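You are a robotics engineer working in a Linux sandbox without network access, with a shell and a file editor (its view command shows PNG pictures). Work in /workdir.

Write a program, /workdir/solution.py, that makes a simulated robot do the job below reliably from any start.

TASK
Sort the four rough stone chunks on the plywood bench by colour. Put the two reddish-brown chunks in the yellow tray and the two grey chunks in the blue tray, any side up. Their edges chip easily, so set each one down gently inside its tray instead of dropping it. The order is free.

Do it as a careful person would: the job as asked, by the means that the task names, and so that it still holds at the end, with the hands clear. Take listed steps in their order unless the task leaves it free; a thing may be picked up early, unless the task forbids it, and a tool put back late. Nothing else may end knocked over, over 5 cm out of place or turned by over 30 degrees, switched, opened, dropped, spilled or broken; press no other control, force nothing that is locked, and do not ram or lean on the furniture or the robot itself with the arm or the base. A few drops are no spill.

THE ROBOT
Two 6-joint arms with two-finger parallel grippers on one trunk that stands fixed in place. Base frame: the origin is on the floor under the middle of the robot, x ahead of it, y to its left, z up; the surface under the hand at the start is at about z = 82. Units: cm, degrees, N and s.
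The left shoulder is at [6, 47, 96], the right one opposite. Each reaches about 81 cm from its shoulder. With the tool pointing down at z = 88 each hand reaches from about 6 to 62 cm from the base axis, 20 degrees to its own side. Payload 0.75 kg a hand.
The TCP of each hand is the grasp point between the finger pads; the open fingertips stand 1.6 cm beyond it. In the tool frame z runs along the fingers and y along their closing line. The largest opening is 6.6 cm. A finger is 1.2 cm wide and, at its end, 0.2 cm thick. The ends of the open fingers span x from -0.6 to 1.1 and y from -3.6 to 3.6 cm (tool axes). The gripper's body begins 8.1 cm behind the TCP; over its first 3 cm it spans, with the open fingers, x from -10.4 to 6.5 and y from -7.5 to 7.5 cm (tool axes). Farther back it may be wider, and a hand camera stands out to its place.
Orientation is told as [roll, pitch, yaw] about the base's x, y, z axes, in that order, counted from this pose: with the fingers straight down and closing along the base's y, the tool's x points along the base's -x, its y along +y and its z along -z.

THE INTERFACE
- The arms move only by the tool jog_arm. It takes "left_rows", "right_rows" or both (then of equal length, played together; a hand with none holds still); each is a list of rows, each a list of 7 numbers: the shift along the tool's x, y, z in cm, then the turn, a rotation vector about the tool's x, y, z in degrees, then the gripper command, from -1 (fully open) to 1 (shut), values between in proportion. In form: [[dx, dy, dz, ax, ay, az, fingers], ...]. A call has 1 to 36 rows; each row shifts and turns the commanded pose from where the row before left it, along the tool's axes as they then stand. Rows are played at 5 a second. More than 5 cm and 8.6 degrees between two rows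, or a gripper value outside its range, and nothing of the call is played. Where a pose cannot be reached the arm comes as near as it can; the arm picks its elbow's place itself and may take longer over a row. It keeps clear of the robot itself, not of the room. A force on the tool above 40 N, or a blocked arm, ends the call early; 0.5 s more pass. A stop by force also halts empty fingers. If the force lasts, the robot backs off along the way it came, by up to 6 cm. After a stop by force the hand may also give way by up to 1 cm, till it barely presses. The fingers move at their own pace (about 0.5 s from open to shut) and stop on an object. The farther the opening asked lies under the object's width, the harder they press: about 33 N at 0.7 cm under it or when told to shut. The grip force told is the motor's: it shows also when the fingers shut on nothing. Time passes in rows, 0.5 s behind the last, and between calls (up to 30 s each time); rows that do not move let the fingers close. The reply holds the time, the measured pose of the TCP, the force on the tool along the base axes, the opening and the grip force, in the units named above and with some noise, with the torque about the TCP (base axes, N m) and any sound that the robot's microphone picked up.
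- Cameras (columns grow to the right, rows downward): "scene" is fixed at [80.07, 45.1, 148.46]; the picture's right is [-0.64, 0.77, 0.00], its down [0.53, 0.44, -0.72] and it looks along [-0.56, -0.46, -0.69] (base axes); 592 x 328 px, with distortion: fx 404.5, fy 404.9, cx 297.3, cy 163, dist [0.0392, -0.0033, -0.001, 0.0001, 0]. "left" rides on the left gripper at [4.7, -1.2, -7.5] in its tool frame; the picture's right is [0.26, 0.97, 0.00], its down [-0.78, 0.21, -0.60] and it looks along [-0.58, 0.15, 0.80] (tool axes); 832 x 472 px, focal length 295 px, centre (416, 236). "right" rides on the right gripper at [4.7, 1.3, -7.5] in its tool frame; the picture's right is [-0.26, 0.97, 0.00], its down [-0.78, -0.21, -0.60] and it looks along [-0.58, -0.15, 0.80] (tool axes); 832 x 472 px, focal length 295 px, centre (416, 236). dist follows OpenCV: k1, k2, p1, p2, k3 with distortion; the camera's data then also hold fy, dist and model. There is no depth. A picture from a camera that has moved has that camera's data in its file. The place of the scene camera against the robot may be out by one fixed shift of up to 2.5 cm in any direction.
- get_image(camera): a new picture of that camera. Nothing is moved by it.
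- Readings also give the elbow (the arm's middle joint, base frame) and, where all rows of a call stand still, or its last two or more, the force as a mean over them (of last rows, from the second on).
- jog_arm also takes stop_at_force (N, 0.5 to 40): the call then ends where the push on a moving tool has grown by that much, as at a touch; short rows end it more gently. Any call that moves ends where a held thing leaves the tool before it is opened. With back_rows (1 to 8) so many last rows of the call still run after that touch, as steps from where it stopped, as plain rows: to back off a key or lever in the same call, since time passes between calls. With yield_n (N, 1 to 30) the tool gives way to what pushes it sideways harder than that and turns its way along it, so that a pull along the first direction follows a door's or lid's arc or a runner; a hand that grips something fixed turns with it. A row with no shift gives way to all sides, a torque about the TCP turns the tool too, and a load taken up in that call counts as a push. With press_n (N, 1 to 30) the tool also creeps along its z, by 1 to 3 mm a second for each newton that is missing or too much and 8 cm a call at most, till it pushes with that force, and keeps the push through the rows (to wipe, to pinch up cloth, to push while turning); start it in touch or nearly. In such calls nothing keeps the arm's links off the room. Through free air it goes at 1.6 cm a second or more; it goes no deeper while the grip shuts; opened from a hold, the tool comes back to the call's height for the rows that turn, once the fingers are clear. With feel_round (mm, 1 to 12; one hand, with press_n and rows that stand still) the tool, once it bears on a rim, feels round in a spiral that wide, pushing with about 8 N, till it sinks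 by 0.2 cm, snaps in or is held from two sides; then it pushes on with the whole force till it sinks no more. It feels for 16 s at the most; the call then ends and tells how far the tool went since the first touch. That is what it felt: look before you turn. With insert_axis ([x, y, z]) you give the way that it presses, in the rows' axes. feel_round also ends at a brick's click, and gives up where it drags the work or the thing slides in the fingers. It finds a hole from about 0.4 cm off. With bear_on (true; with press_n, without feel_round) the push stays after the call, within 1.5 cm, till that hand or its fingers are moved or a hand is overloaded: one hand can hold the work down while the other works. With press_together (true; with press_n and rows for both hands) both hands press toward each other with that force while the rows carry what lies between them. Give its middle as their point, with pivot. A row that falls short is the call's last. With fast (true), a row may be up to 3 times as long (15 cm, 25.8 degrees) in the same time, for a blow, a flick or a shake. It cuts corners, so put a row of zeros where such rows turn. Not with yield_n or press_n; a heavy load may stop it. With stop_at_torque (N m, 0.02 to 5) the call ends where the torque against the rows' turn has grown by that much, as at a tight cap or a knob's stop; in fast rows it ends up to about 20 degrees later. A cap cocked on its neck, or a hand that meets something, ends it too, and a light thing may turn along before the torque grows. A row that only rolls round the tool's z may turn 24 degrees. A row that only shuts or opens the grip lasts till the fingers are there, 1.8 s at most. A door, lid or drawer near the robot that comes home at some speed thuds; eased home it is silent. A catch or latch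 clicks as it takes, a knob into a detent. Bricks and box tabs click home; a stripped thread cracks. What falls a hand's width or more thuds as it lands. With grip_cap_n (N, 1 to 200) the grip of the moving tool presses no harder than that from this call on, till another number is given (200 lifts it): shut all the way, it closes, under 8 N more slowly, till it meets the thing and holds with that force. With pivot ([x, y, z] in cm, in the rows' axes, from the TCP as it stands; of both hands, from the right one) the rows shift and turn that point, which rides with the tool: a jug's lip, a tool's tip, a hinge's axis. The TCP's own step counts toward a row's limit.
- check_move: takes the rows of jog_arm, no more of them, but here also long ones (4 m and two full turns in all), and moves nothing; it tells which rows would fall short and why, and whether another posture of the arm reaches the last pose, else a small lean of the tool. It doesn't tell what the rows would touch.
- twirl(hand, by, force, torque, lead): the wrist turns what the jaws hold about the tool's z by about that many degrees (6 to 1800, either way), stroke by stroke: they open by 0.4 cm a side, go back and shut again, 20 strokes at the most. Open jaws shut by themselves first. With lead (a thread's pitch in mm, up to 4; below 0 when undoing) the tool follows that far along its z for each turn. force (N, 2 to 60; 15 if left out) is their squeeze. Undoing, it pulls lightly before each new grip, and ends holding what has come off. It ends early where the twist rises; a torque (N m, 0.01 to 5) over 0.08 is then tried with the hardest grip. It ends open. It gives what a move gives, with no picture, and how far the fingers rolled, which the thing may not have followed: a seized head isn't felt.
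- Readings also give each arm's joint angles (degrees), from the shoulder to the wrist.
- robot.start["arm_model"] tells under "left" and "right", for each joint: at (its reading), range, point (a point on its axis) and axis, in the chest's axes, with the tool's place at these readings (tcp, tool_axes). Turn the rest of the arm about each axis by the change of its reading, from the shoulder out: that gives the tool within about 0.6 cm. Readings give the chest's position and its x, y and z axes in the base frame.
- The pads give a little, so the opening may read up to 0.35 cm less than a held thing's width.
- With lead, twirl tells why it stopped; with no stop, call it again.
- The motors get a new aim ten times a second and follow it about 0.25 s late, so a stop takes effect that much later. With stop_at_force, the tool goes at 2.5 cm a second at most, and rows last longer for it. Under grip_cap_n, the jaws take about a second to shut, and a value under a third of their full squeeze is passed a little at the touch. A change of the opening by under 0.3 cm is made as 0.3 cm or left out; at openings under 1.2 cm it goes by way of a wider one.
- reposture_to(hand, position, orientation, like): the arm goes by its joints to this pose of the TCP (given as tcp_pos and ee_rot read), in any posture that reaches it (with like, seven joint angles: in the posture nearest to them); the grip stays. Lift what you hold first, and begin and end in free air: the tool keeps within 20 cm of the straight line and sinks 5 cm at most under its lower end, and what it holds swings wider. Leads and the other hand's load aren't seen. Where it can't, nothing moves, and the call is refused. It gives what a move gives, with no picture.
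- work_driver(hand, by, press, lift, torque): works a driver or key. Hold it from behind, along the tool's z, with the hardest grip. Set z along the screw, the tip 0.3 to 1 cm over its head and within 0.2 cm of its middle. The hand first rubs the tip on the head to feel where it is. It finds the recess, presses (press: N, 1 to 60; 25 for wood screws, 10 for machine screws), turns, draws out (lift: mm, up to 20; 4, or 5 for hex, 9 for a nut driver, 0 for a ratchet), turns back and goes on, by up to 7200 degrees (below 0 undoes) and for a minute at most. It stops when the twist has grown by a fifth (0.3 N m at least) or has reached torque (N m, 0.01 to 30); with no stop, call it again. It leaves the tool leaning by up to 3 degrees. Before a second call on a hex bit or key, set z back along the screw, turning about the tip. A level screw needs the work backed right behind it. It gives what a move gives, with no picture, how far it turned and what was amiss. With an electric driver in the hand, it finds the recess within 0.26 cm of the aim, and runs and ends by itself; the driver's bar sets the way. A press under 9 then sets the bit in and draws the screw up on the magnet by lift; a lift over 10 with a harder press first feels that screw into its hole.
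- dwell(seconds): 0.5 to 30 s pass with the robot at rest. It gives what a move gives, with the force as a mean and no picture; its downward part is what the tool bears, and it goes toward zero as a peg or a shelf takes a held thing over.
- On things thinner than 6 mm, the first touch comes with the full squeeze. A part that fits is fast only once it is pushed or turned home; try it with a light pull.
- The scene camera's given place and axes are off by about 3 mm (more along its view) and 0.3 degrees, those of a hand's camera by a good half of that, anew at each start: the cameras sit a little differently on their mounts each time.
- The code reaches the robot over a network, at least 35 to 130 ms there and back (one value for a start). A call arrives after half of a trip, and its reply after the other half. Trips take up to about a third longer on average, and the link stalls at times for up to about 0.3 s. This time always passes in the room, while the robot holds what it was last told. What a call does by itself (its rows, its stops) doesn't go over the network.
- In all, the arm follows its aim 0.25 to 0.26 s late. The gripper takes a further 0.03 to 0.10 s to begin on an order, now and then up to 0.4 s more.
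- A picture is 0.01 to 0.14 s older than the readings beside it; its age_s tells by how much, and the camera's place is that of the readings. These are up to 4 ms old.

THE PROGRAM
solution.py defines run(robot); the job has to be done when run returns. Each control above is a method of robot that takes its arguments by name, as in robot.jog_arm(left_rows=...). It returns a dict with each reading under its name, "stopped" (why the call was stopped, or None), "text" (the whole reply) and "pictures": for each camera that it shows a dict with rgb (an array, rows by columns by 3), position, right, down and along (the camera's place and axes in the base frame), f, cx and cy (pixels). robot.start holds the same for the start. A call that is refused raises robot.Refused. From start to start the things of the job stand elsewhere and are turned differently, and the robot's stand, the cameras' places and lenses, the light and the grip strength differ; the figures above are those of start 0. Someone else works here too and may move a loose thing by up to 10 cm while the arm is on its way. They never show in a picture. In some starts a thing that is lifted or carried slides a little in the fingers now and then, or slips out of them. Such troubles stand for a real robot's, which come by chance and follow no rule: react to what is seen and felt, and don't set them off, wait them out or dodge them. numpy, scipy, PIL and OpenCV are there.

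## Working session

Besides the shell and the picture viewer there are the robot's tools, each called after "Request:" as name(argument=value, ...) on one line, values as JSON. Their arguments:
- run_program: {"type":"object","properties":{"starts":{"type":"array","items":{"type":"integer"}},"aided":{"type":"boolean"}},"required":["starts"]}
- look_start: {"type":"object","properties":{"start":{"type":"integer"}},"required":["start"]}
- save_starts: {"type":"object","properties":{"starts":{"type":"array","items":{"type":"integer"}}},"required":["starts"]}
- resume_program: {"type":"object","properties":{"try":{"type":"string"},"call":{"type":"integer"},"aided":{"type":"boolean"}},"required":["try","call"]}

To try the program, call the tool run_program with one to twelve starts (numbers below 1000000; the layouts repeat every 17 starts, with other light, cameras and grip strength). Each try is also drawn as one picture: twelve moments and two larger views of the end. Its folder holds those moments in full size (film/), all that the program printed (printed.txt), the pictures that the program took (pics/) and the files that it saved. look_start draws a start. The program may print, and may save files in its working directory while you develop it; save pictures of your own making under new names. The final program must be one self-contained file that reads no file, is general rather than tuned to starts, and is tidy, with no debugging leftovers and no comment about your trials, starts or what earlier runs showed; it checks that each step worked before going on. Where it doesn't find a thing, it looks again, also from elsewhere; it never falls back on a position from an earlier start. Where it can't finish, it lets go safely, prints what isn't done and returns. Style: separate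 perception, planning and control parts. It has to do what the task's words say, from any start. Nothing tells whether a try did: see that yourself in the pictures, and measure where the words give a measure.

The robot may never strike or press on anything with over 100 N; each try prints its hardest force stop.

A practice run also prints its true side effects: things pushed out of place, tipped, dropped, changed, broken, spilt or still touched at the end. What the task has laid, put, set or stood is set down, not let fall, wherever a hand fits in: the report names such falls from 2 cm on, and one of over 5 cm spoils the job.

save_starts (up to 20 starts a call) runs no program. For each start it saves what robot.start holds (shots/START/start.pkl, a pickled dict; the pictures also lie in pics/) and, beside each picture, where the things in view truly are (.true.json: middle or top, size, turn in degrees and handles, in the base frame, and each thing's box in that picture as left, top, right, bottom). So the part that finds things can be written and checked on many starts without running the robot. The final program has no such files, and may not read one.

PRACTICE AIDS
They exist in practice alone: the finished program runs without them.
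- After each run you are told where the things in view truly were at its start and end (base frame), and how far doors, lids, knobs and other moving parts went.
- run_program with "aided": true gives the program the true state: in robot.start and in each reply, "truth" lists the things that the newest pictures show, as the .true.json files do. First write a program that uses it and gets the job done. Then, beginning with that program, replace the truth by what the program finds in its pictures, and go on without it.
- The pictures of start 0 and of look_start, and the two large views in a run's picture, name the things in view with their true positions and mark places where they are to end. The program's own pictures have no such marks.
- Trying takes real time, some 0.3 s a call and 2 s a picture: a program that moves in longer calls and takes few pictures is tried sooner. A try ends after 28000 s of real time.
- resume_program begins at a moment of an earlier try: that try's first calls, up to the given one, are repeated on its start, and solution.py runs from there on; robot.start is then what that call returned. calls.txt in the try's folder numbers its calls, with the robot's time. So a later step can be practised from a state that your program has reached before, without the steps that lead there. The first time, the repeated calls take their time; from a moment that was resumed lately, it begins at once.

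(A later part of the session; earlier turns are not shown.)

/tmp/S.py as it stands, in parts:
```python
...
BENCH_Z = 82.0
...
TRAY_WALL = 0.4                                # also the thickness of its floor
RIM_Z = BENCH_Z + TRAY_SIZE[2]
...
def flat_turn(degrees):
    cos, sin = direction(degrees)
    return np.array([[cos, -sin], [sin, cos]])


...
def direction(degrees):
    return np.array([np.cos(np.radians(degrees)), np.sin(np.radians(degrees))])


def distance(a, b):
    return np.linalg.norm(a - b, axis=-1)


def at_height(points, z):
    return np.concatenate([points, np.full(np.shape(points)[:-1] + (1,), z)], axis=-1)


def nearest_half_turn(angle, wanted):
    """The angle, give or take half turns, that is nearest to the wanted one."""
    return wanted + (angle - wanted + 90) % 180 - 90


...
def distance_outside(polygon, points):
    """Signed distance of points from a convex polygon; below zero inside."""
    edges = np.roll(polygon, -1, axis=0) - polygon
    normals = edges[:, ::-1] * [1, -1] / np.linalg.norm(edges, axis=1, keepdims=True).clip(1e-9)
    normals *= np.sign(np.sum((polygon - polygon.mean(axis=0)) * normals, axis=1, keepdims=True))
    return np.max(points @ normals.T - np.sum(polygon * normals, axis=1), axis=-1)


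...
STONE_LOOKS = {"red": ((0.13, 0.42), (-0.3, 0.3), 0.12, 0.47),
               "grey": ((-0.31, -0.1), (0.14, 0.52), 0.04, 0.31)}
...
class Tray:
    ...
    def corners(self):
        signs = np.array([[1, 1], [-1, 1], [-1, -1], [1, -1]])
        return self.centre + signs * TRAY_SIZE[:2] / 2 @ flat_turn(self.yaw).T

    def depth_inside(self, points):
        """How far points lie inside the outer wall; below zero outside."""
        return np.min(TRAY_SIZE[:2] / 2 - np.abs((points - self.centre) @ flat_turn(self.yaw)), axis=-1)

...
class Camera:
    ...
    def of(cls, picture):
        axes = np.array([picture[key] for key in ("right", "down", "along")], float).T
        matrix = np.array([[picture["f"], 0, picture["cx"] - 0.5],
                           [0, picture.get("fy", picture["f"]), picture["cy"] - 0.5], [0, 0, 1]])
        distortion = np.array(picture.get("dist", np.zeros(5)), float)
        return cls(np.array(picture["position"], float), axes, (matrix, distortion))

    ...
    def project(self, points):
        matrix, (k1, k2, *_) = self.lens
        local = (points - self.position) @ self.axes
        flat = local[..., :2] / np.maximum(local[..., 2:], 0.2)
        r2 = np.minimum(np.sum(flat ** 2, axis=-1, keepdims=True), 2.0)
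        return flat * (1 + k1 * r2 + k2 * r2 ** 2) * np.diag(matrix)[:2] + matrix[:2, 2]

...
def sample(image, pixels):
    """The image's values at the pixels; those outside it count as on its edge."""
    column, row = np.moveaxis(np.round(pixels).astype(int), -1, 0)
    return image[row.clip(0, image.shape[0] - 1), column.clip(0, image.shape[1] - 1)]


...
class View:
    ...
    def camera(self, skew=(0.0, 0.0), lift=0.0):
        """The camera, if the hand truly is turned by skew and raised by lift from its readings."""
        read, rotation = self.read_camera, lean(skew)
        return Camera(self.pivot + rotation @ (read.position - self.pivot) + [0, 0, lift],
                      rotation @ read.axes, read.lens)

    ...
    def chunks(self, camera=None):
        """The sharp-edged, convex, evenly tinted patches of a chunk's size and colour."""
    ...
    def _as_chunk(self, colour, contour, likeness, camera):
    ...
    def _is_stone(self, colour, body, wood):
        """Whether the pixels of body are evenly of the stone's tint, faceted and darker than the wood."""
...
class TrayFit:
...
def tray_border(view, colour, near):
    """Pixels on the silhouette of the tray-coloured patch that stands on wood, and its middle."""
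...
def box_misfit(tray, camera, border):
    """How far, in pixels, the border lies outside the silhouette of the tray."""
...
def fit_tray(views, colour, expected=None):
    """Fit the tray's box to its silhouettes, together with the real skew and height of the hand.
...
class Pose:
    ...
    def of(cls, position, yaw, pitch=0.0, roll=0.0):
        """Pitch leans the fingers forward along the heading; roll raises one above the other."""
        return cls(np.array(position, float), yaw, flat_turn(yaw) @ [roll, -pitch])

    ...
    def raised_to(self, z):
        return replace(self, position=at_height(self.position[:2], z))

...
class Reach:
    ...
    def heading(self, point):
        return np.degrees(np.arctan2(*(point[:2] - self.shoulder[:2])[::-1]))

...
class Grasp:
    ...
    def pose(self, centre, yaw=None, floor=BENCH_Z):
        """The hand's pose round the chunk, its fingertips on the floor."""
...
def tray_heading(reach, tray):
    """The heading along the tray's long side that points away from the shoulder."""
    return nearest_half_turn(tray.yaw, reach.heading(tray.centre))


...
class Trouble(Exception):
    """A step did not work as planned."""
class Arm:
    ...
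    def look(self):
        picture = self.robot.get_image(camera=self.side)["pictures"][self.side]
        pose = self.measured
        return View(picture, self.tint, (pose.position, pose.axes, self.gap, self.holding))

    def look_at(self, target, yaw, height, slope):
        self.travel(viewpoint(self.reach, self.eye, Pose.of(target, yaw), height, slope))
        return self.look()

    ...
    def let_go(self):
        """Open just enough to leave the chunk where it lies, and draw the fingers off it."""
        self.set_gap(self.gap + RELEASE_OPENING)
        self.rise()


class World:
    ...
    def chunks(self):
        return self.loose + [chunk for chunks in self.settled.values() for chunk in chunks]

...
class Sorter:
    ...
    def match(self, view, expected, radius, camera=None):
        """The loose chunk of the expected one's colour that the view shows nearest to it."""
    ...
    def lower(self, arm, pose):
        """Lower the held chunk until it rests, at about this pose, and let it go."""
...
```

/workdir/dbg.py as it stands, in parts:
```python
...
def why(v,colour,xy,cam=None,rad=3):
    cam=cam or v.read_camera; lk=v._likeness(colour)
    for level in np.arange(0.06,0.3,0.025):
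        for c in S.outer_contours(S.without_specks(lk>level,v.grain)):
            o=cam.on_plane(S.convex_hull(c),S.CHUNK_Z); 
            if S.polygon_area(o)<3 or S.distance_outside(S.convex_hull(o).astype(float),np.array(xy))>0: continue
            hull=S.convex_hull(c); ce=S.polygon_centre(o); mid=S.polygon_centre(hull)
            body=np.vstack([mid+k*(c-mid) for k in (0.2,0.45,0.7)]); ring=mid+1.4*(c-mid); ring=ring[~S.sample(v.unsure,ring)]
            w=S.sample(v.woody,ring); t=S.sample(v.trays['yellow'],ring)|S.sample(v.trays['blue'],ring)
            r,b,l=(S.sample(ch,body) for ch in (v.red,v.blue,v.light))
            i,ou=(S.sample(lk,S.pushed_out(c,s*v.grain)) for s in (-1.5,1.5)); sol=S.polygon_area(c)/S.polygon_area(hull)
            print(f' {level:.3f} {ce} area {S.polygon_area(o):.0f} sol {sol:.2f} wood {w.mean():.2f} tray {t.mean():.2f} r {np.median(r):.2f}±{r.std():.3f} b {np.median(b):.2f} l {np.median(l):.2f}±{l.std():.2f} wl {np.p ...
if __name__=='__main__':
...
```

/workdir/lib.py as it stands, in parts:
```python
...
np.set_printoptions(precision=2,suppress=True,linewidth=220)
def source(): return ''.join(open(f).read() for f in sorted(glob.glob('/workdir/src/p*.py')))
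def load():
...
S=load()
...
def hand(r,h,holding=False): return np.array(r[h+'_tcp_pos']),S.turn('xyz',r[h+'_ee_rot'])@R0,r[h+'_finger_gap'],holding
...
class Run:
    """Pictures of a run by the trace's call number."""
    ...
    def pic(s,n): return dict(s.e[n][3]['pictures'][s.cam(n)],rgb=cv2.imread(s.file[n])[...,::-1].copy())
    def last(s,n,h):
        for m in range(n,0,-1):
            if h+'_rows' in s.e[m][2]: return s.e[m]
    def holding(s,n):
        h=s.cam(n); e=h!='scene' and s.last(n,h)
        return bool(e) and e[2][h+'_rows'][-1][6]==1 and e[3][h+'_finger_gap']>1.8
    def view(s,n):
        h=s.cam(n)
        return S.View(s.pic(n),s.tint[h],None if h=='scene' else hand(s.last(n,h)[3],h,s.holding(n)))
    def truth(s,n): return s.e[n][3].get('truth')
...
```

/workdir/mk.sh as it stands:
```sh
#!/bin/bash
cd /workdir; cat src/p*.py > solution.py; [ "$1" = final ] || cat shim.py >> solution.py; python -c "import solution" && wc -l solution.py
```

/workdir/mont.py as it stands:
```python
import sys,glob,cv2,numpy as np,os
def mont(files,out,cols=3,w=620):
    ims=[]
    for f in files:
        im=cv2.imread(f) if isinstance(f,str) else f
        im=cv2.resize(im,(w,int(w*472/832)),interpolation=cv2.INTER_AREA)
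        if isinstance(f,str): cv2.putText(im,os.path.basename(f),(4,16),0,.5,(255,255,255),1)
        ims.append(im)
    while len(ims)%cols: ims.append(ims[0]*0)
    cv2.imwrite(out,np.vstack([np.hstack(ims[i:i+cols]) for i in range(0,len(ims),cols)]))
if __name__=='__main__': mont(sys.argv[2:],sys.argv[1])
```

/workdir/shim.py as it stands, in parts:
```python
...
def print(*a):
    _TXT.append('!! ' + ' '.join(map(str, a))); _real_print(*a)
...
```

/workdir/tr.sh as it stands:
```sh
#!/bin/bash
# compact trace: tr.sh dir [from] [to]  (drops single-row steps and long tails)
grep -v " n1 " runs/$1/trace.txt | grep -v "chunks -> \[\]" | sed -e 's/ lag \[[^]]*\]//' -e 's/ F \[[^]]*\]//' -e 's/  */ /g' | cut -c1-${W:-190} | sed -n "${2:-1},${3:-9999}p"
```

```bash
cd /workdir && for s in 0 2 5; do echo == $s; ./tr.sh 010_start$s | grep -B4 -A0 '!! the' | cut -c1-170; done; ./tr.sh 010_start0 | grep 'blue' | cut -c1-100
```

```text
== 0
 chunks -> [<grey [39.31 7.14] w1 t0 s0.18 a17>, <red [37.64 25.14] w0 t1 s0.12 a10>, <red [37.48 29.75] w0 t1 s0.11 a10>] 
 185 t200.8 r n4 [39.16, 5.84, 90.14] [-0.2, -15.2, 70.2] gap 6.59 0.0 
 186 pic right
 chunks -> [<red [37.54 28.78] w0 t1 s0.09 a12>] 
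!! the chunk is no longer where it was
--
 191 pic right
 chunks -> [<grey [39.31 7.15] w1 t0 s0.18 a17>, <red [37.68 25.35] w0 t1 s0.15 a12>, <red [37.57 30.32] w0 t1 s0.15 a11>] 
 192 t207.2 r n4 [39.15, 5.92, 90.2] [-0.3, -15.6, 70.2] gap 6.59 0.0 
 193 pic right
!! the chunk is no longer where it was
== 2
 chunks -> [<red [45.77 29.17] w1 t1 s0.18 a14>, <red [47.59 11.98] w1 t0 s0.17 a17>] 
 105 t105.5 l n4 [47.83, 11.8, 89.94] [-0.3, -0.7, -4.5] gap 6.6 0.1 
 106 pic left
 chunks -> [<red [46.37 16.95] w1 t0 s0.18 a17>, <red [45.75 29.57] w0 t1 s0.17 a12>] 
!! the chunk is no longer where it was
== 5
 chunks -> [<grey [ 48.18 -18.7 ] w1 t0 s0.18 a16>, <grey [ 39.86 -17.49] w1 t0 s0.18 a16>, <red [51.98 -7.83] w0 t0 s0.17 a16>] 
 16 t21.4 r n4 [40.22, -17.4, 89.7] [-0.2, -0.9, 16.8] gap 6.59 0.2 
 17 pic right
 chunks -> [<grey [ 37.7 -22.33] w1 t0 s0.18 a16>, <red [51.58 -7.85] w0 t0 s0.17 a14>, <grey [ 47.79 -18.48] w1 t0 s0.17 a16>] 
!! the chunk is no longer where it was
--
 plan_set_down -> [[ 41.58 -39.67], -27.10] (0.5s)
 83 t83.2 r n6 [41.58, -39.75, 91.21] [-0.6, -0.5, -27.2] gap 5.24 32.6 
 84 pic right
 fit_tray -> None (0.7s)
!! the tray has moved
 fit_tray -> <blue [46.36 -8.92] 87> skew [-0.21 0.13 0. ] doubt 0.63 
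 fit_tray -> <blue [46.28 -7.08] 85> skew [5.82 1.48 0.03] doubt 0.48 
 fit_tray -> <blue [44.44 -7.54] 86> skew [ 2.4 8.76 -0.07] doubt 0.58 
 fit_tray -> <blue [45.21 -7.95] 88> skew [0.33 3.61 1.02] doubt 0.13 
 fit_tray -> <blue [45.31 -7.57] 87> skew [1.95 3.53 0.65] doubt 0.08 (0.8s)
 fit_tray -> <blue [46.68 -7.04] 83> skew [ 3.4 -0.03 0.09] doubt 0.55 
 fit_tray -> <blue [46.17 -7.56] 83> skew [ 0.45 -0.26 -0.03] doubt 0.51 
 fit_tray -> <blue [45.43 -7.38] 86> skew [0.93 1.7 2.43] doubt 0.09 
 fit_tray -> <blue [45.44 -7.28] 84> skew [1.52 2.96 0.23] doubt 0.07 (0.5s)
 fit_tray -> <blue [46.23 -6.42] 83> skew [5.04 2.1 0.04] doubt 0.44 
!! Done: 2 of 2 grey chunks are known to lie in the blue tray.
```

```bash
cd /workdir && python dbg.py 010_start0 grey 39.3 7.1 186; ./tr.sh 010_start5 | grep -B14 -A22 '!! the tray' | cut -c1-150 | grep -v "pic\|feel"; python -c "
from lib import *
import mont
r=Run('010_start0'); r5=Run('010_start5')
mont.mont([r.file[186],r.file[193],r5.file[80],r5.file[82],r5.file[84]],'/tmp/m.png')"
```

```text
186
 0.060 [37.98  7.46] area 32 sol 0.75 wood 1.00 tray 0.00 r -0.18±0.089 b 0.38 l -0.24±0.30 wl 0.06 sharp 0.023 
 0.085 [38.83  7.6 ] area 20 sol 0.97 wood 1.00 tray 0.00 r -0.19±0.017 b 0.39 l -0.42±0.31 wl 0.03 sharp 0.148 
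 0.110 [38.86  7.52] area 19 sol 0.99 wood 1.00 tray 0.00 r -0.19±0.017 b 0.39 l -0.44±0.31 wl 0.03 sharp 0.175 
 0.135 [38.87  7.5 ] area 18 sol 0.99 wood 1.00 tray 0.00 r -0.19±0.016 b 0.39 l -0.45±0.32 wl 0.04 sharp 0.180 
 0.160 [38.86  7.48] area 18 sol 0.98 wood 1.00 tray 0.00 r -0.19±0.016 b 0.39 l -0.45±0.32 wl 0.05 sharp 0.169 
 0.185 [38.86  7.48] area 17 sol 0.98 wood 1.00 tray 0.00 r -0.19±0.015 b 0.39 l -0.44±0.31 wl 0.06 sharp 0.148 
 0.210 [38.88  7.51] area 16 sol 0.96 wood 1.00 tray 0.00 r -0.19±0.015 b 0.39 l -0.44±0.32 wl 0.06 sharp 0.117 
 0.235 [38.76  7.63] area 14 sol 0.77 wood 0.73 tray 0.00 r -0.19±0.010 b 0.39 l -0.44±0.24 wl 0.06 sharp 0.029 
 chunks -> [<grey [ 48.05 -18.09] w1 t0 s0.19 a16>] 
 77 t74.6 r n2 [48.54, -18.11, 83.97] [-1.0, -2.1, -14.2] gap 5.24 33.3 
>> put_in_tray [., <grey [ 48.33 -18.87] w1 t0 s0.18 a16>, <grasp yaw -14 p 0.0 r 0 w 4.59 o 6.60>, 1.97]
 78 t76.6 r n7 [48.13, -18.4, 91.48] [-3.3, -0.3, -14.3] gap 5.24 33.1 
 79 t79.2 r n10 [38.81, -39.87, 96.14] [-0.1, 0.8, 8.4] gap 5.24 32.2 
 fit_tray -> <blue [ 43.18 -39.93] 8> skew [-0.43 1.87 0.01] doubt 0.65 
 81 t80.6 r n3 [39.43, -40.25, 91.61] [0.0, -0.7, 8.5] gap 5.24 32.5 
 fit_tray -> <blue [ 43.73 -39.17] 13> skew [ 1.17 -0.36 4.46] doubt 0.20 
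 plan_set_down -> [[ 41.58 -39.67], -27.10] (0.5s)
 83 t83.2 r n6 [41.58, -39.75, 91.21] [-0.6, -0.5, -27.2] gap 5.24 32.6 
 fit_tray -> None (0.7s)
!! the tray has moved
>> put_in_tray [., <grey [ 48.33 -18.87] w1 t0 s0.18 a16>, <grasp yaw -14 p 0.0 r 0 w 4.59 o 6.60>, 1.97]
 85 t85.2 r n3 [41.58, -39.74, 92.47] [-1.8, 0.9, -27.3] gap 5.24 33.0 
 86 t87.1 r n7 [38.71, -40.27, 95.92] [-0.3, 0.6, 13.0] gap 5.24 33.1 
 fit_tray -> <blue [ 43.06 -39.92] 9> skew [-0.58 2.69 0.08] doubt 0.67 
 88 t88.6 r n3 [39.11, -40.49, 91.44] [0.0, -0.8, 8.8] gap 5.24 32.9 
 fit_tray -> <blue [ 44.15 -39.44] 7> skew [ 2.22 -1.6 -1.41] doubt 0.31 
 plan_set_down -> [[ 41.96 -39.7 ], -33.22] (0.5s)
 90 t91.5 r n7 [42.03, -39.86, 91.14] [-2.4, 0.0, -33.2] gap 5.24 33.4 
 fit_tray -> <blue [ 42.61 -39.39] 7> skew [ 1.61 4.47 -1.14] doubt 0.07 (0.7s)
 plan_set_down -> [[ 40.42 -39.67], -32.75] (0.5s)
 92 t94.0 r n3 [40.57, -39.88, 90.43] [0.4, -3.8, -32.7] gap 5.24 32.9 
 107 t105.6 r n2 [41.0, -39.63, 84.56] [1.9, -5.5, -32.6] gap 6.35 0.1 
 108 t107.4 r n6 [40.28, -39.81, 92.61] [0.2, -4.0, -32.5] gap 6.35 0.1 
>> inspect_tray [grey]
 109 t109.3 r n7 [38.22, -39.84, 99.2] [-0.2, 0.8, 7.2] gap 6.35 0.0 
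```

View /tmp/m.png

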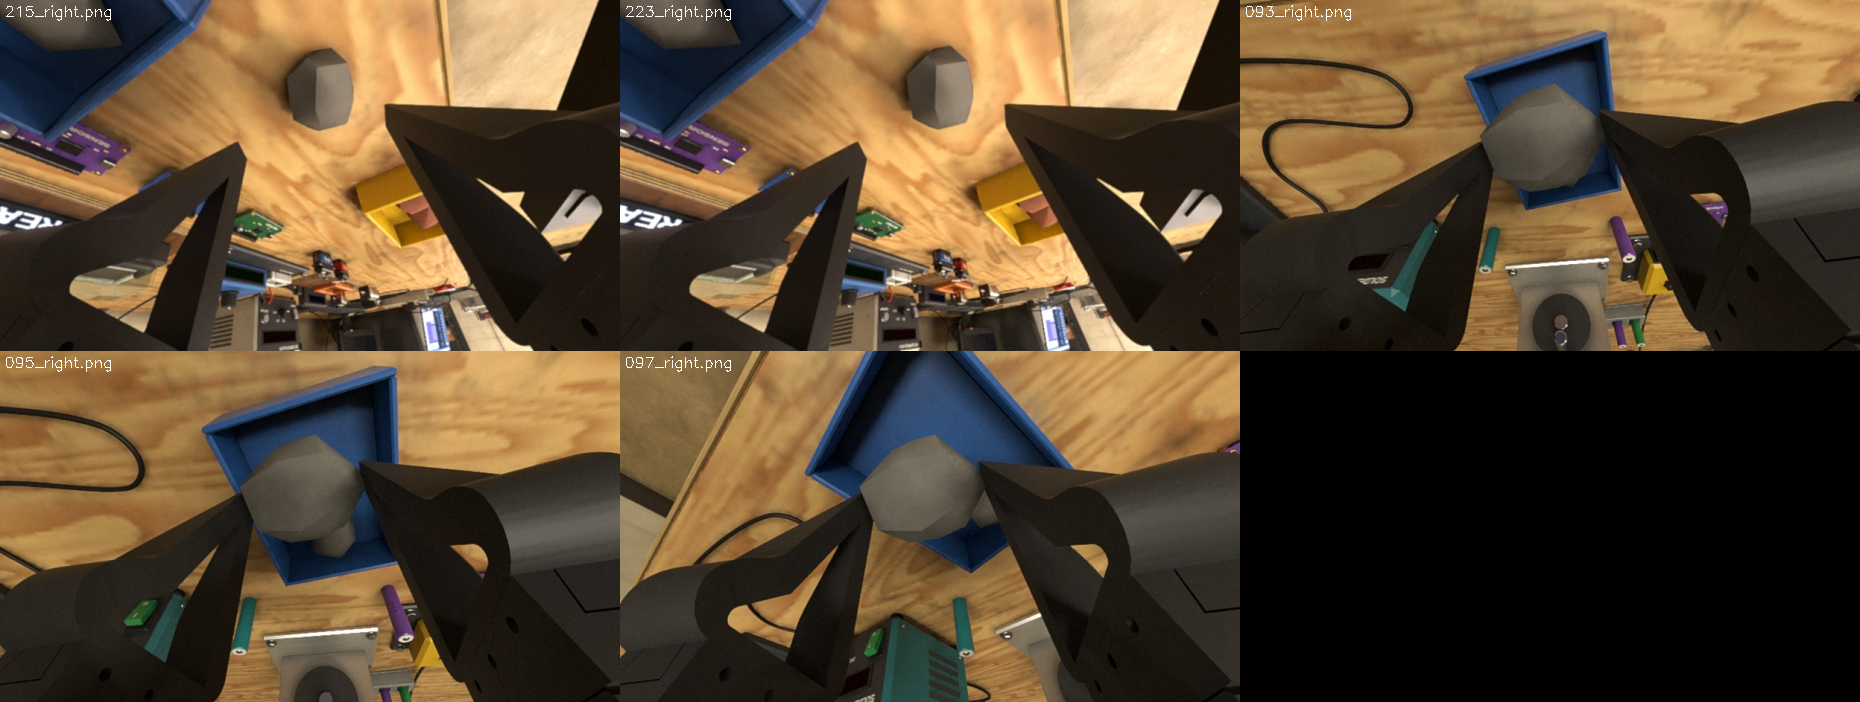

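```bash
cd /workdir && cat > dbg2.py <<'EOF'
from lib import *
import mont
def draw(r,ns,colour,near,fit=None):
    vs=[r.view(n) for n in ns]; exp=S.Tray(colour,np.array(near[:2]),near[2])
    fit=S.fit_tray(vs,colour,exp); print(ns,fit and (fit.tray,fit.skew,fit.doubt))
    out=[]
    for n,v in zip(ns,vs):
        im=r.pic(n)['rgb'][...,::-1].copy()
        im[v.unsure]=im[v.unsure]//2+np.array([0,0,60],np.uint8)
        cs,_=cv2.findContours(v.trays[colour].astype(np.uint8),cv2.RETR_LIST,cv2.CHAIN_APPROX_NONE); cv2.drawContours(im,cs,-1,(255,255,255),1)
        b=S.tray_border(v,colour,exp.centre)
        if b:
            for p in b[0]: cv2.circle(im,tuple(map(int,p)),3,(0,255,0),-1)
        if fit:
            cam=v.camera(fit.skew)
            cv2.polylines(im,[cam.project(S.at_height(fit.tray.corners(),S.RIM_Z)).astype(np.int32)],True,(0,0,255),1)
        cv2.putText(im,str(n),(6,30),0,1,(255,255,255),2); out.append(im)
    return out
if __name__=='__main__':
    r=Run('010_start5'); o=draw(r,[80,82,84],'blue',[43.3,-39.3,9])+draw(r,[87,89,91],'blue',[43.3,-39.3,9])
    r=Run('010_start6'); o+=draw(r,[113,115,117],'yellow',[45.2,30.1,67])
    mont.mont(o,'/tmp/m.png')
EOF
python dbg2.py
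```

```text
[80, 82, 84] None
[87, 89, 91] (Tray(colour='blue', centre=array([ 42.61, -39.39]), yaw=np.float64(7.25084491170558)), array([ 1.61,  4.46, -1.14]), np.float64(0.07105308260520846))
[113, 115, 117] (Tray(colour='yellow', centre=array([45.06, 30.27]), yaw=np.float64(67.81113600113572)), array([-1.03,  2.  ,  3.31]), np.float64(0.06368672421258369))
```

View /tmp/m.png

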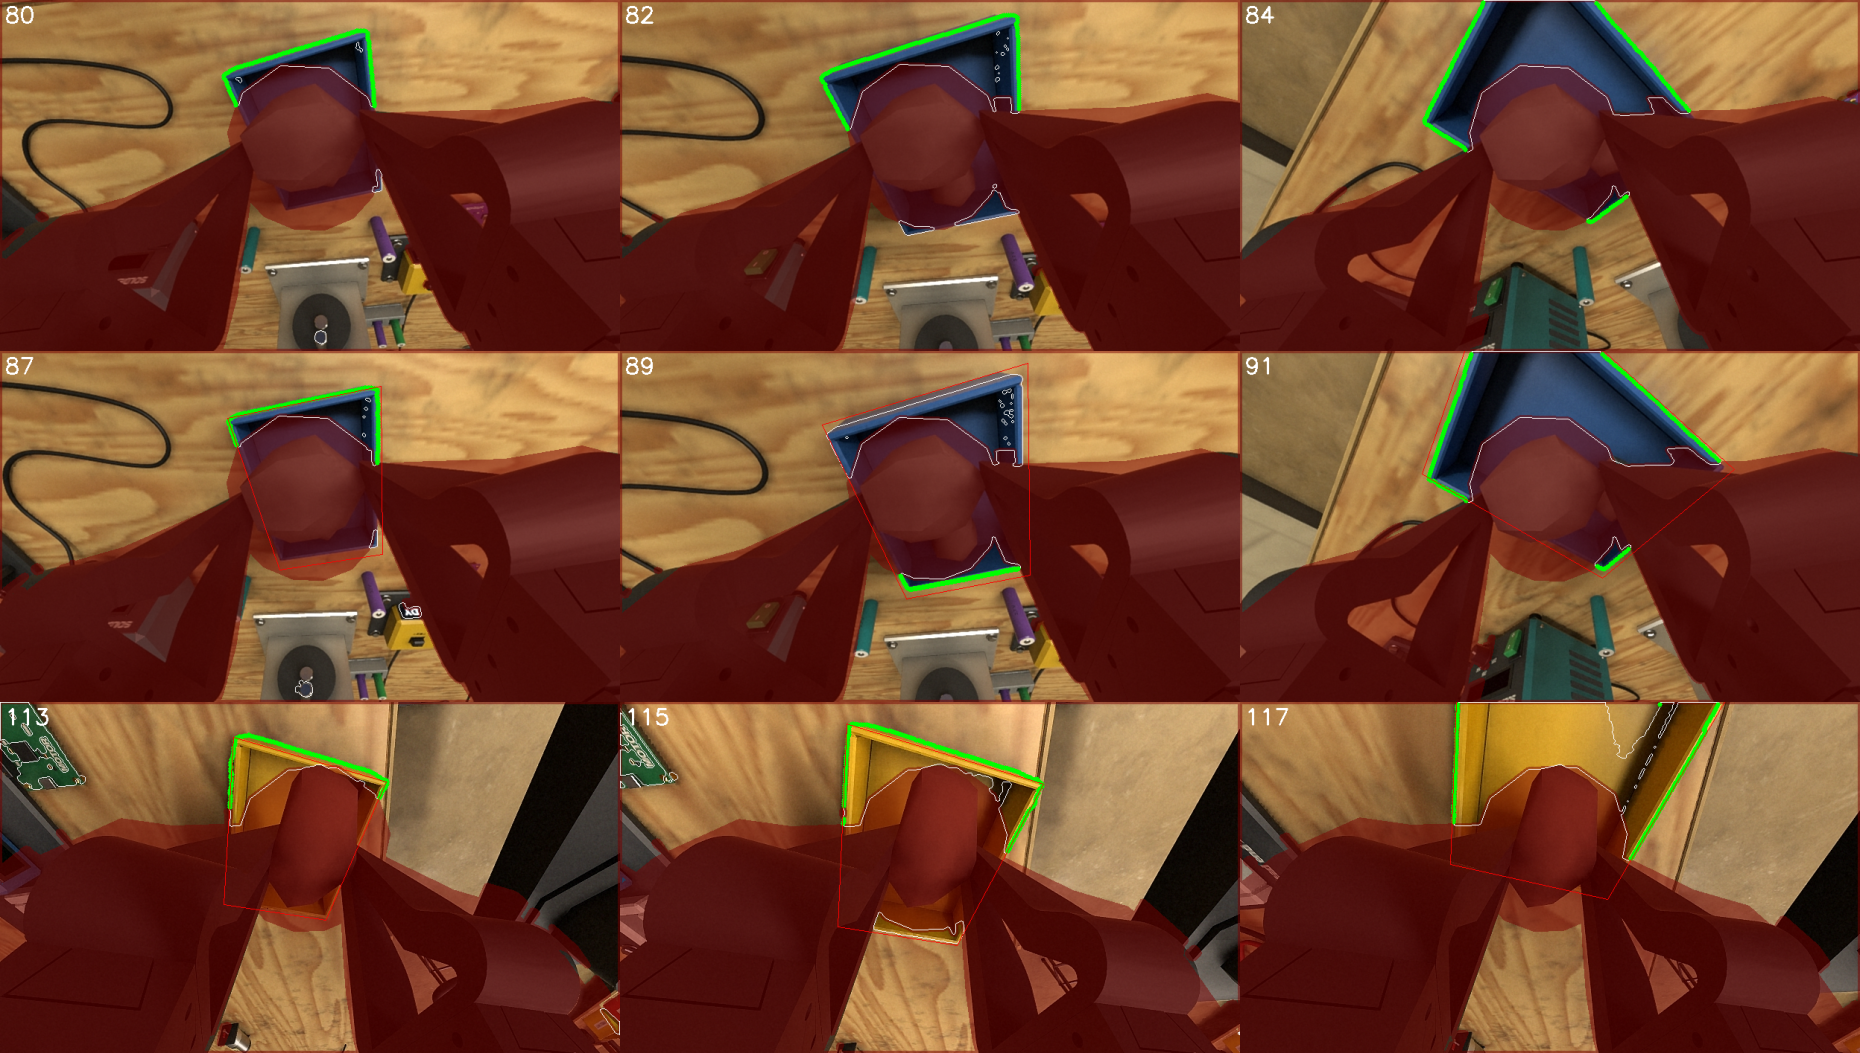

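```bash
cd /workdir && cat > ed.py <<'EOF'
class F:
    def __init__(s,n): s.p='/workdir/src/'+n+'.py' if '/' not in n else n; s.s=open(s.p).read()
    def rep(s,a,b,n=1):
        assert s.s.count(a)==n,(s.s.count(a),a)
        s.s=s.s.replace(a,b); return s
    def between(s,a,b,new):
        i=s.s.index(a); j=s.s.index(b,i) if b else len(s.s); s.s=s.s[:i]+new+s.s[j:]; return s
    def __enter__(s): return s
    def __exit__(s,t,*a):
        if t is None: open(s.p,'w').write(s.s)
EOF
python - <<'EOF'
from ed import F
with F('p1_perc') as f:
    f.rep('''    def camera(self, skew=(0.0, 0.0), lift=0.0):
        """The camera, if the hand truly is turned by skew and raised by lift from its readings."""''','''    def camera(self, skew=(0.0, 0.0), shift=0.0):
        """The camera, if the hand truly is turned by skew and moved by shift from its readings."""''')
    f.rep('+ [0, 0, lift],\n                      rotation','+ shift, rotation')
    f.rep('''    def chunks(self, camera=None):
        """The sharp-edged, convex, evenly tinted patches of a chunk's size and colour."""''','''    def chunks(self, camera=None, known=None):
        """The sharp-edged, convex, evenly tinted patches of a chunk's size and colour.

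        Where a chunk is known to lie, less is asked of its looks.
        """''')
    f.rep('self._as_chunk(colour, part, likeness, camera) for','self._as_chunk(colour, part, likeness, camera, known) for')
    f.rep('def _as_chunk(self, colour, contour, likeness, camera):','def _as_chunk(self, colour, contour, likeness, camera, known):')
    f.between('        if np.sum(on_wood | in_tray) < 0.55','        inner, outer','''        expected = known and known.colour == colour and distance(centre, known.centre) < 2.5
        stands_free = np.sum(on_wood | in_tray) >= 0.55 * len(ring)
        if not (self._has_tint(colour, body) and (expected or stands_free and self._is_rough(colour, body, ring[on_wood]))):
            return None
''')
    f.rep('if sharpness < 0.05 * self.grain:','if sharpness < (0.03 if expected else 0.05) * self.grain:')
    f.between('    def _is_stone(','\n\ndef triangulate','''    def _has_tint(self, colour, body):
        red, blue = sample(self.red, body), sample(self.blue, body)
        reds, blues, spread, _ = STONE_LOOKS[colour]
        return reds[0] < np.median(red) < reds[1] and blues[0] < np.median(blue) < blues[1] and red.std() < spread

    def _is_rough(self, colour, body, wood):
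        """Whether the pixels of body are faceted and matt, as stone is, and not brighter than the wood."""
        light = sample(self.light, body)
        return (0.022 < light.std() < STONE_LOOKS[colour][3]
                and (len(wood) < len(body) / 5 or np.median(light) < np.percentile(sample(self.light, wood), 75)))
''')
with F('p2_tray') as f:
    f.rep('if distance(other, middle) < 11]','if distance(other, middle) < 14]')
    f.between('    def misfits(v):','    starts =','''    def cameras(v):
        """The hand's error is nearly the same in all views; the last view is the reference."""
        shifts = np.r_[v[7:], 0, 0].reshape(-1, 2)
        return [view.camera(v[3:6], np.r_[shift, v[6]]) for view, shift in zip(views, shifts)]

    def misfits(v):
        return [box_misfit(Tray(colour, v[:2], v[2]), camera, border) for camera, (border, _) in zip(cameras(v), seen)]

    def residuals(v, guess):
        robust = [np.sign(off) * np.sqrt(np.log1p((off / 1.5) ** 2) * 60 / len(off)) for off in misfits(v)]
        turned = nearest_half_turn(v[2] - guess[2], 0)
        return np.r_[np.concatenate(robust), (v[:2] - guess[:2]) / 6, turned / 30,
                     v[3:6] / skew_doubt, v[6] / 0.6, v[7:] / 0.12]

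''')
    f.between('    starts =',None,'''    places = [(seen[0][1], yaw) for yaw in range(0, 180, 30)]
    places += [(seen[0][1], expected.yaw), (expected.centre, expected.yaw)] if expected else []
    starts = [np.r_[centre, yaw, np.zeros(2 + 2 * len(views))] for centre, yaw in places]
    scale = np.r_[1, 1, 6, 3, 3, 3, np.ones(2 * len(views) - 1)]
    best = min((least_squares(residuals, start, args=(starts[-1] if expected else start,),
                              x_scale=scale, max_nfev=40, ftol=1e-4) for start in starts), key=lambda fit: fit.cost)
    if min(np.mean(np.abs(off) < 3) for off in misfits(best.x)) < 0.6:
        return None
    tray = Tray(colour, best.x[:2], nearest_half_turn(best.x[2], expected.yaw if expected else 0))
    spread = np.linalg.inv(best.jac.T @ best.jac)[:2, :2]
    return TrayFit(tray, best.x[3:6], cameras(best.x)[-1], np.sqrt(np.linalg.eigvalsh(spread)[-1]))

''')
with F('p1_perc') as f:
    f.rep('    yaw: float               # of the long side','    yaw: float               # heading from its near end to its far end')
with F('p3_plan') as f:
    f.between('def tray_heading','def plan_set_down','')
    f.rep('    heading = tray_heading(reach, tray)\n','')
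    f.rep('flat_turn(heading).T','flat_turn(tray.yaw).T').rep('heading + swing, BENCH_Z','tray.yaw + swing, BENCH_Z')
    f.rep('if distance_outside(bench, spot) > -1.5 or','if distance_outside(bench, spot) > 0 or')
    f.rep('''distance(spot, chunk.centre) / 40
''','''distance(spot, chunk.centre) / 40
        cost += max(distance_outside(bench, spot) + 3, 0) / 4
''')
with F('p4_ctrl') as f:
    f.rep('''            view = arm.look_at(at_height(tray.centre, RIM_Z), tray_heading(arm.reach, tray), height=100, slope=0.42)
''','''            tray = replace(tray, yaw=nearest_half_turn(tray.yaw, arm.reach.heading(tray.centre)))
            view = arm.look_at(at_height(tray.centre, RIM_Z), tray.yaw, height=100, slope=0.42)
''')
    f.rep('world.on_bench += list(fit.tray.corners())','world.on_bench += list((fit.tray.corners() + 3 * fit.tray.centre) / 4)')
    f.rep('''                heading = tray_heading(arm.reach, tray)
''','').rep('TRAY_SIZE[0] / 2 * direction(heading)','TRAY_SIZE[0] / 2 * direction(tray.yaw)').rep('Pose.of(end, heading,','Pose.of(end, tray.yaw,')
    f.rep('direction(tray_heading(arm.reach, fit.tray))','direction(fit.tray.yaw)')
    f.rep('''    def match(self, view, expected, radius, camera=None):''','''    def match(self, view, expected, radius, camera=None, sure=False):''')
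    f.rep('''[chunk for chunk in view.chunks(camera) if distance(chunk.centre, expected.centre) < 14]''','''[chunk for chunk in view.chunks(camera, expected if sure else None)
                  if distance(chunk.centre, expected.centre) < 14]''')
    f.rep('self.match(view, chunk, 3.0)','self.match(view, chunk, 3.0, sure=True)').rep('self.match(arm.look(), chunk, 1.6)','self.match(arm.look(), chunk, 1.6, sure=True)')
EOF
sed -i 's/v._as_chunk(colour,c,lk,cam)/v._as_chunk(colour,c,lk,cam,None)/' dbg.py
cat > t_hold.py <<'EOF'
# in-hand tray fits of aided runs against truth: error of (TCP - tray) in the tray's axes
from lib import *
import sys
def seqs(r):
    out=[];cur=[]
    for n in sorted(r.file):
        if r.cam(n)!='scene' and r.holding(n): cur.append(n)
        elif cur: out.append(cur);cur=[]
    res=[]
    for c in out:
        for n in c:
            z=r.last(n,r.cam(n))[3][r.cam(n)+'_tcp_pos'][2]
            if z>94 or not res or n==c[0]: res.append([])
            res[-1].append(n)
    return [c for c in res if len(c)>1]
if __name__=='__main__':
  for d in sys.argv[1:]:
    r=Run(d)
    for ns in seqs(r):
        h=r.cam(ns[0]); colour={'left':'yellow','right':'blue'}[h]
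        vs=[r.view(n) for n in ns]; line=f'{d} {colour[0]} {ns}'; exp=None
        for k in range(2,len(ns)+1):
            t=r.truth(ns[k-1]); tcp,ax=hand(r.last(ns[k-1],h)[3],h)[:2]; p=(tcp+ax@S.PAD)[:2]
            trs=[o for o in t if 'tray' in o['name']]; rk=[o for o in t if 'rock' in o['name']]
            if not trs or not rk: line+=' ?'; continue
            tr=min(trs,key=lambda o:S.distance(np.array(o['middle'][:2]),p)); rk=min(rk,key=lambda o:S.distance(np.array(o['middle']),tcp))
            tc=np.array(tr['middle'][:2]); ty=tr['turn']
            exp=exp or S.Tray(colour,tc+[.5,.5],ty+2)
            f=S.fit_tray(vs[:k],colour,exp)
            if f is None: line+=' | None'; continue
            e=(p-f.tray.centre)@S.flat_turn(f.tray.yaw)-(np.array(rk['middle'][:2])-tc)@S.flat_turn(ty)
            line+=f' | {e[0]:+.1f} {e[1]:+.1f} sk {f.skew[0]:+.0f} {f.skew[1]:+.0f} {f.skew[2]:+.0f}'
        print(line,flush=True)
EOF
python -c "
from lib import *
print(Run('010_start5').truth(84)[0])"
```

```text
{'name': 'rock sample', 'centre': [43.6, -6.2, 83.5], 'size': [5.6, 4.3, 3.1], 'yaw': -114.0, 'tilt': 0, 'foot_top_z': [82.0, 85.1]}
```

```bash
cd /workdir && sed -i "s/'middle'/'centre'/g; s/'turn'/'yaw'/" t_hold.py && (python t_hold.py 010_start0 010_start2 > /tmp/a.txt & python t_hold.py 010_start5 010_start6 > /tmp/b.txt; wait); cat /tmp/a.txt /tmp/b.txt; ./mk.sh
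```

```text
010_start0 y [27, 29, 31, 46] | +0.5 +0.1 sk -1 +0 -0 | +0.6 -0.1 sk -0 -0 -1 | +0.5 +0.1 sk -0 +0 -1
010_start0 y [70, 72, 88] | +0.1 -0.0 sk -1 +1 -0 | +0.1 -0.1 sk -1 -0 +1
010_start0 b [112, 114, 116, 134] | +0.9 +0.6 sk +1 +4 +1 | +1.1 +0.3 sk +2 +2 +1 | +0.3 -0.1 sk +1 -2 +3
010_start0 b [214, 216, 218, 235] | -0.1 +0.1 sk +1 +1 +2 | +0.1 +0.2 sk +2 +1 +1 | +0.3 +0.3 sk +2 +3 -0
010_start2 b [29, 31, 33, 48] | -0.5 +0.2 sk -3 -2 +0 | -0.3 +0.1 sk -3 -2 +2 | -0.2 +0.1 sk -3 -2 +1
010_start2 y [77, 79, 81, 96] | +0.1 -0.1 sk +4 -2 +3 | -0.1 -0.1 sk +3 -2 +3 | -0.2 -0.0 sk +3 -2 +4
010_start2 y [131, 133, 148] | +0.2 -0.0 sk +3 -2 +3 | +0.4 -0.0 sk +3 -1 +7
010_start2 b [172, 174, 176, 191] | -1.5 +0.2 sk -1 -2 +1 | -1.4 +0.2 sk -2 -2 +2 | -1.4 +0.1 sk -2 -2 +2
010_start5 b [37, 39, 41, 56] | +1.0 -0.1 sk +2 -1 +0 | +1.0 -0.1 sk +2 -1 +1 | +0.6 -0.1 sk +2 -1 +1
010_start5 b [80, 82, 84] | +0.4 -0.2 sk +2 -1 -0 | -0.3 +0.0 sk +2 -0 +1
010_start5 b [87, 89, 91, 106] | +0.4 -0.2 sk +2 -2 -0 | -0.3 +0.0 sk +2 -1 +1 | -0.3 -0.2 sk +1 +0 +2
010_start5 y [173, 175, 177, 193] | +0.2 -0.1 sk -3 +2 +0 | +0.2 -0.1 sk -4 +3 +2 | +0.1 +0.2 sk -3 +2 +1
010_start5 y [262, 264, 280] | +0.1 -0.1 sk -3 +2 -0 | +0.0 -0.1 sk -4 +3 +2
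010_start6 b [69, 71, 73, 88] | -0.5 -0.2 sk -2 -1 -1 | -0.5 -0.0 sk -2 -2 +1 | -0.6 +0.0 sk -3 -2 +1
010_start6 y [113, 115, 117, 119] | +0.3 -0.1 sk +0 +1 +1 | +0.4 -0.2 sk -1 +1 +3 | None
010_start6 y [122, 124, 126, 142] | +0.5 -0.0 sk -1 +0 +2 | +0.7 -0.2 sk -1 +1 +3 | +0.5 -0.2 sk -0 +2 +3
010_start6 y [166, 168, 184] | +0.1 -0.1 sk -0 +1 +1 | +0.4 -0.2 sk -1 +1 +3
1247 solution.py
```

```bash
cd /workdir && ./tr.sh 010_start2 | grep -A32 'move_chunk.*grey' | tail -33 | cut -c1-150 | grep -v "pic"; python -c "
from lib import *
import mont
r=Run('010_start2'); r5=Run('010_start5')
ns=[n for n in r.file if 150<n<195]; print(ns)
for n in ns[-6:]: print(n,[(o['centre'],o['yaw'],o['tilt']) for o in r.truth(n) if 'rock' in o['name']][-1:])
mont.mont([r.file[n] for n in (ns[-6],172,191)]+[r5.file[n] for n in [n for n in r5.file if n<38][-2:]+[56]],'/tmp/m.png')"
```

```text
>> move_chunk [<grey [41.69 3.36] w1 t0 s0.18 a15>]
 153 t148.2 l n9 [30.22, 42.17, 105.83] [-0.2, 0.2, -0.4] gap 6.6 0.0 
 154 t151.9 r n16 [38.42, -1.24, 98.34] [0.1, -4.4, 54.7] gap 6.6 0.0 
 chunks -> [<grey [42.71 4.08] w1 t0 s0.17 a17>, <red [45.67 32.21] w0 t1 s0.11 a8>] 
 plan_grasp -> <grasp yaw 0 p 24.0 r 0 w 4.27 o 6.57> 
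 156 t154.9 r n11 [37.1, 4.05, 96.89] [0.0, -24.1, 0.3] gap 6.6 0.1 
 chunks -> [<grey [42.11 4.08] w1 t0 s0.18 a16>, <grey [ 43.73 -23.27] w1 t1 s0.18 a14>, <grey [ 65.1 -13.6] w0 t0 s0.10 a14>] 
 158 t156.4 r n4 [39.6, 4.33, 90.0] [0.5, -24.3, 0.2] gap 6.6 0.0 
 chunks -> [<grey [42.23 3.88] w1 t0 s0.18 a15>, <grey [ 50.83 -35.77] w0 t1 s0.05 a10>] 
 triangulate -> [[-1.54 -0.84], [42.37 3.7 ]] 
>> feel_down [<[42.48 3.7 83.81] 0 [ 1.66 -23.16]>, [ 0.41 0. -0.91]]
 160 t157.4 r n2 [39.82, 3.68, 87.5] [-0.1, -22.8, 0.8] gap 6.6 0.1 
 feel_down -> False 
 chunks -> [<grey [42.42 3.7 ] w1 t0 s0.16 a13>] 
 169 t164.4 r n2 [42.33, 3.86, 84.38] [1.7, -23.5, 0.2] gap 4.32 32.6 
>> put_in_tray [., <grey [42.71 4.08] w1 t0 s0.17 a17>, <grasp yaw 0 p 24.0 r 0 w 4.27 o 6.57>, 2.38]
 170 t166.3 r n6 [42.2, 3.64, 90.86] [0.9, -23.0, 0.7] gap 4.3 31.3 
 171 t168.8 r n10 [32.02, -20.14, 95.86] [-0.8, -23.8, -18.4] gap 4.3 31.4 
 fit_tray -> <blue [ 40.92 -24.3 ] 160> skew [-1.54 -1.36 0.05] doubt 0.62 
 173 t170.5 r n4 [35.38, -22.07, 91.62] [1.2, -24.2, -19.6] gap 4.3 31.3 
 fit_tray -> <blue [ 41.3 -24.13] 162> skew [-1.88 -2.33 1.7 ] doubt 0.05 
 plan_set_down -> [[ 38.83 -23.33], -17.87] (0.5s)
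 175 t172.7 r n3 [38.51, -23.48, 91.22] [1.4, -21.4, -17.9] gap 4.3 30.5 
 fit_tray -> <blue [ 41.29 -24.13] 163> skew [-2.43 -2.1 2.44] doubt 0.04 
 plan_set_down -> [[ 38.8 -23.37], -17.08] (0.5s)
>> feel_down [<[ 38.9 -23.4 84.78] -17 [ -4.62 -20.84]>, [ 0. 0. -1.]]
[152, 155, 157, 159, 168, 172, 174, 176, 191]
159 [([43.7, 3.7, 83.5], 170.0, 0)]
168 [([43.7, 3.7, 83.5], 170.0, 0)]
172 [([33.6, -20.6, 95.0], 151.0, 1)]
174 [([37.0, -22.4, 90.8], 151.0, 2)]
176 [([40.0, -23.8, 90.3], 152.0, 3)]
191 [([40.7, -23.1, 84.0], 154.0, 4)]
```

View /tmp/m.png

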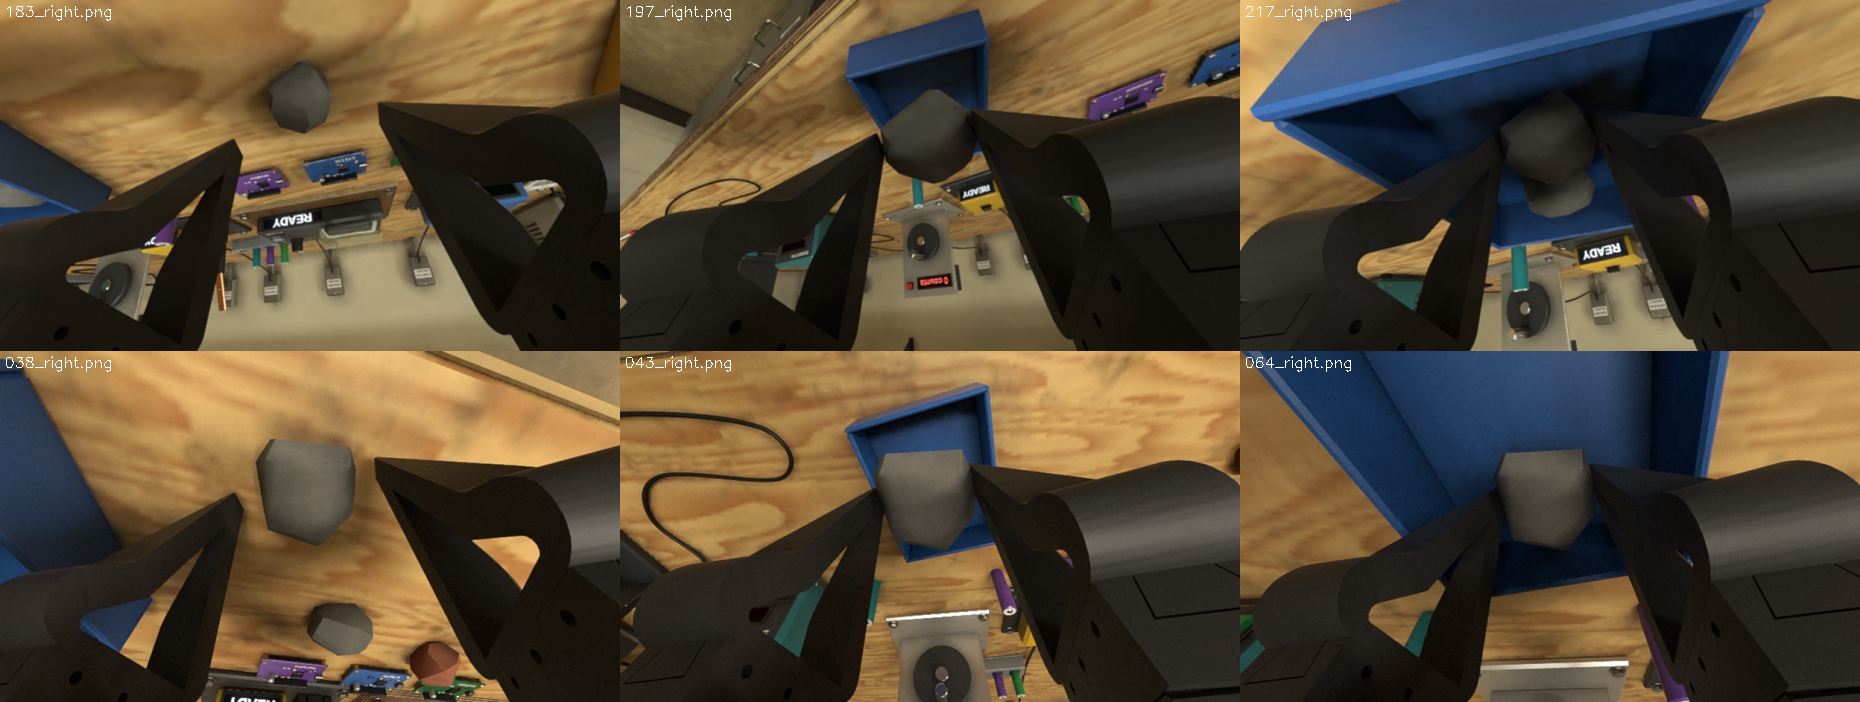

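```bash
cd /workdir && cat > t_bot.py <<'EOF'
from t_hold import *
for d in sys.argv[1:]:
    r=Run(d)
    for ns in seqs(r):
        n=ns[-1]; h=r.cam(n); colour={'left':'yellow','right':'blue'}[h]; tcp,ax=hand(r.last(n,h)[3],h)[:2]
        if tcp[2]>87: continue
        trs=[o for o in r.truth(ns[0]) if 'tray' in o['name']]
        if not trs: continue
        tr=min(trs,key=lambda o:S.distance(np.array(o['centre']),tcp)); exp=S.Tray(colour,np.array(tr['centre'][:2])+.3,tr['yaw'])
        f=S.fit_tray([r.view(n)],colour,exp)
        print(d,n,colour,f and (f.tray.centre-exp.centre+.3,round(f.tray.yaw-exp.yaw),f.skew,round(f.doubt,2),round(f.tray.depth_inside(tcp[:2]),1)))
EOF
python t_bot.py 010_start0 010_start2 010_start5 010_start6
```

```text
010_start0 46 yellow (array([0.32, 0.69]), -2, array([ 2.97, -2.59,  0.03]), np.float64(0.23), np.float64(3.7))
010_start0 88 yellow (array([0.45, 0.15]), 2, array([-0.54, -0.32, -0.03]), np.float64(0.19), np.float64(4.4))
010_start0 134 blue (array([-0.94,  3.11]), -3, array([ 3.43, 13.5 ,  0.07]), np.float64(0.13), np.float64(4.6))
010_start0 235 blue (array([-0.37,  0.33]), -2, array([1.7 , 2.57, 0.01]), np.float64(0.17), np.float64(4.8))
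010_start2 48 blue (array([-0.23,  0.06]), -1, array([-2.43, -0.4 ,  0.01]), np.float64(0.23), np.float64(3.7))
010_start2 96 yellow (array([0.08, 0.22]), -1, array([ 3.48, -1.16,  0.01]), np.float64(0.21), np.float64(4.1))
010_start2 148 yellow (array([-0.12,  0.13]), -1, array([ 2.65, -0.23,  0.02]), np.float64(0.15), np.float64(5.1))
010_start2 191 blue (array([-0.26, -0.32]), -1, array([-1.25, -1.03,  0.03]), np.float64(0.16), np.float64(5.1))
010_start5 56 blue (array([ 0.11, -0.18]), 0, array([ 1.36, -0.03, -0.01]), np.float64(0.25), np.float64(3.4))
010_start5 106 blue (array([ 0.01, -0.13]), 0, array([1.04, 0.2 , 0.  ]), np.float64(0.15), np.float64(5.0))
010_start5 193 yellow (array([ 0.29, -0.09]), -3, array([-2.1 ,  2.11,  0.04]), np.float64(0.22), np.float64(3.9))
010_start5 280 yellow (array([-0.  , -0.41]), -3, array([-4.01,  3.19,  0.06]), np.float64(0.15), np.float64(5.1))
010_start6 88 blue (array([-0.06, -0.03]), -2, array([-2.79, -1.67,  0.03]), np.float64(0.21), np.float64(4.1))
010_start6 142 yellow (array([-0.33,  0.27]), -3, array([-0.6 ,  1.95,  0.05]), np.float64(0.25), np.float64(3.5))
010_start6 184 yellow (array([0.17, 0.11]), -3, array([-1.  ,  1.06,  0.03]), np.float64(0.19), np.float64(4.4))
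```

```bash
cd /workdir && python - <<'EOF'
from ed import F
with F('p4_ctrl') as f:
    f.rep('''        """Lower the held chunk until it rests, at about this pose, and let it go."""''','''        """Lower the held chunk until it rests, at about this pose."""''')
    f.rep('''        arm.look()
        arm.let_go()
''','')
    f.rep('''        self.lower(arm, pose.raised_to(BENCH_Z + TRAY_WALL + grip_height))
''','''        self.lower(arm, pose.raised_to(BENCH_Z + TRAY_WALL + grip_height))
        fit = fit_tray([arm.look()], fit.tray.colour, fit.tray)
        if fit is None or fit.tray.depth_inside(place[0]) < 1.5:
            raise Trouble("the tray is not round the chunk")
        arm.let_go()
''')
    f.rep('''        self.lower(arm, pose.raised_to(BENCH_Z + grip_height))
''','''        self.lower(arm, pose.raised_to(BENCH_Z + grip_height))
        arm.let_go()
''')
    f.rep('lowest=pose.position[2] + 0.6)','lowest=pose.position[2] + 0.45)')
with F('p3_plan') as f:
    f.rep('(pitch + 3 * abs(roll)) / 14 + abs(swing)','(pitch + 3 * abs(roll)) / 12 + abs(swing)')
EOF
./mk.sh; ls runs/010_start6 runs/010_start6/film | tr '\n' ' '
```

```text
1250 solution.py
runs/010_start6: calls.txt film film.png log.pkl pics printed.txt solution.py trace.txt  runs/010_start6/film: 00_0s.png 01_18s.png 02_42s.png 03_77s.png 04_100s.png 05_127s.png 06_162s.png 07_205s.png 08_255s.png 09_343s.png 10_414s.png 11_503s.png 
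```

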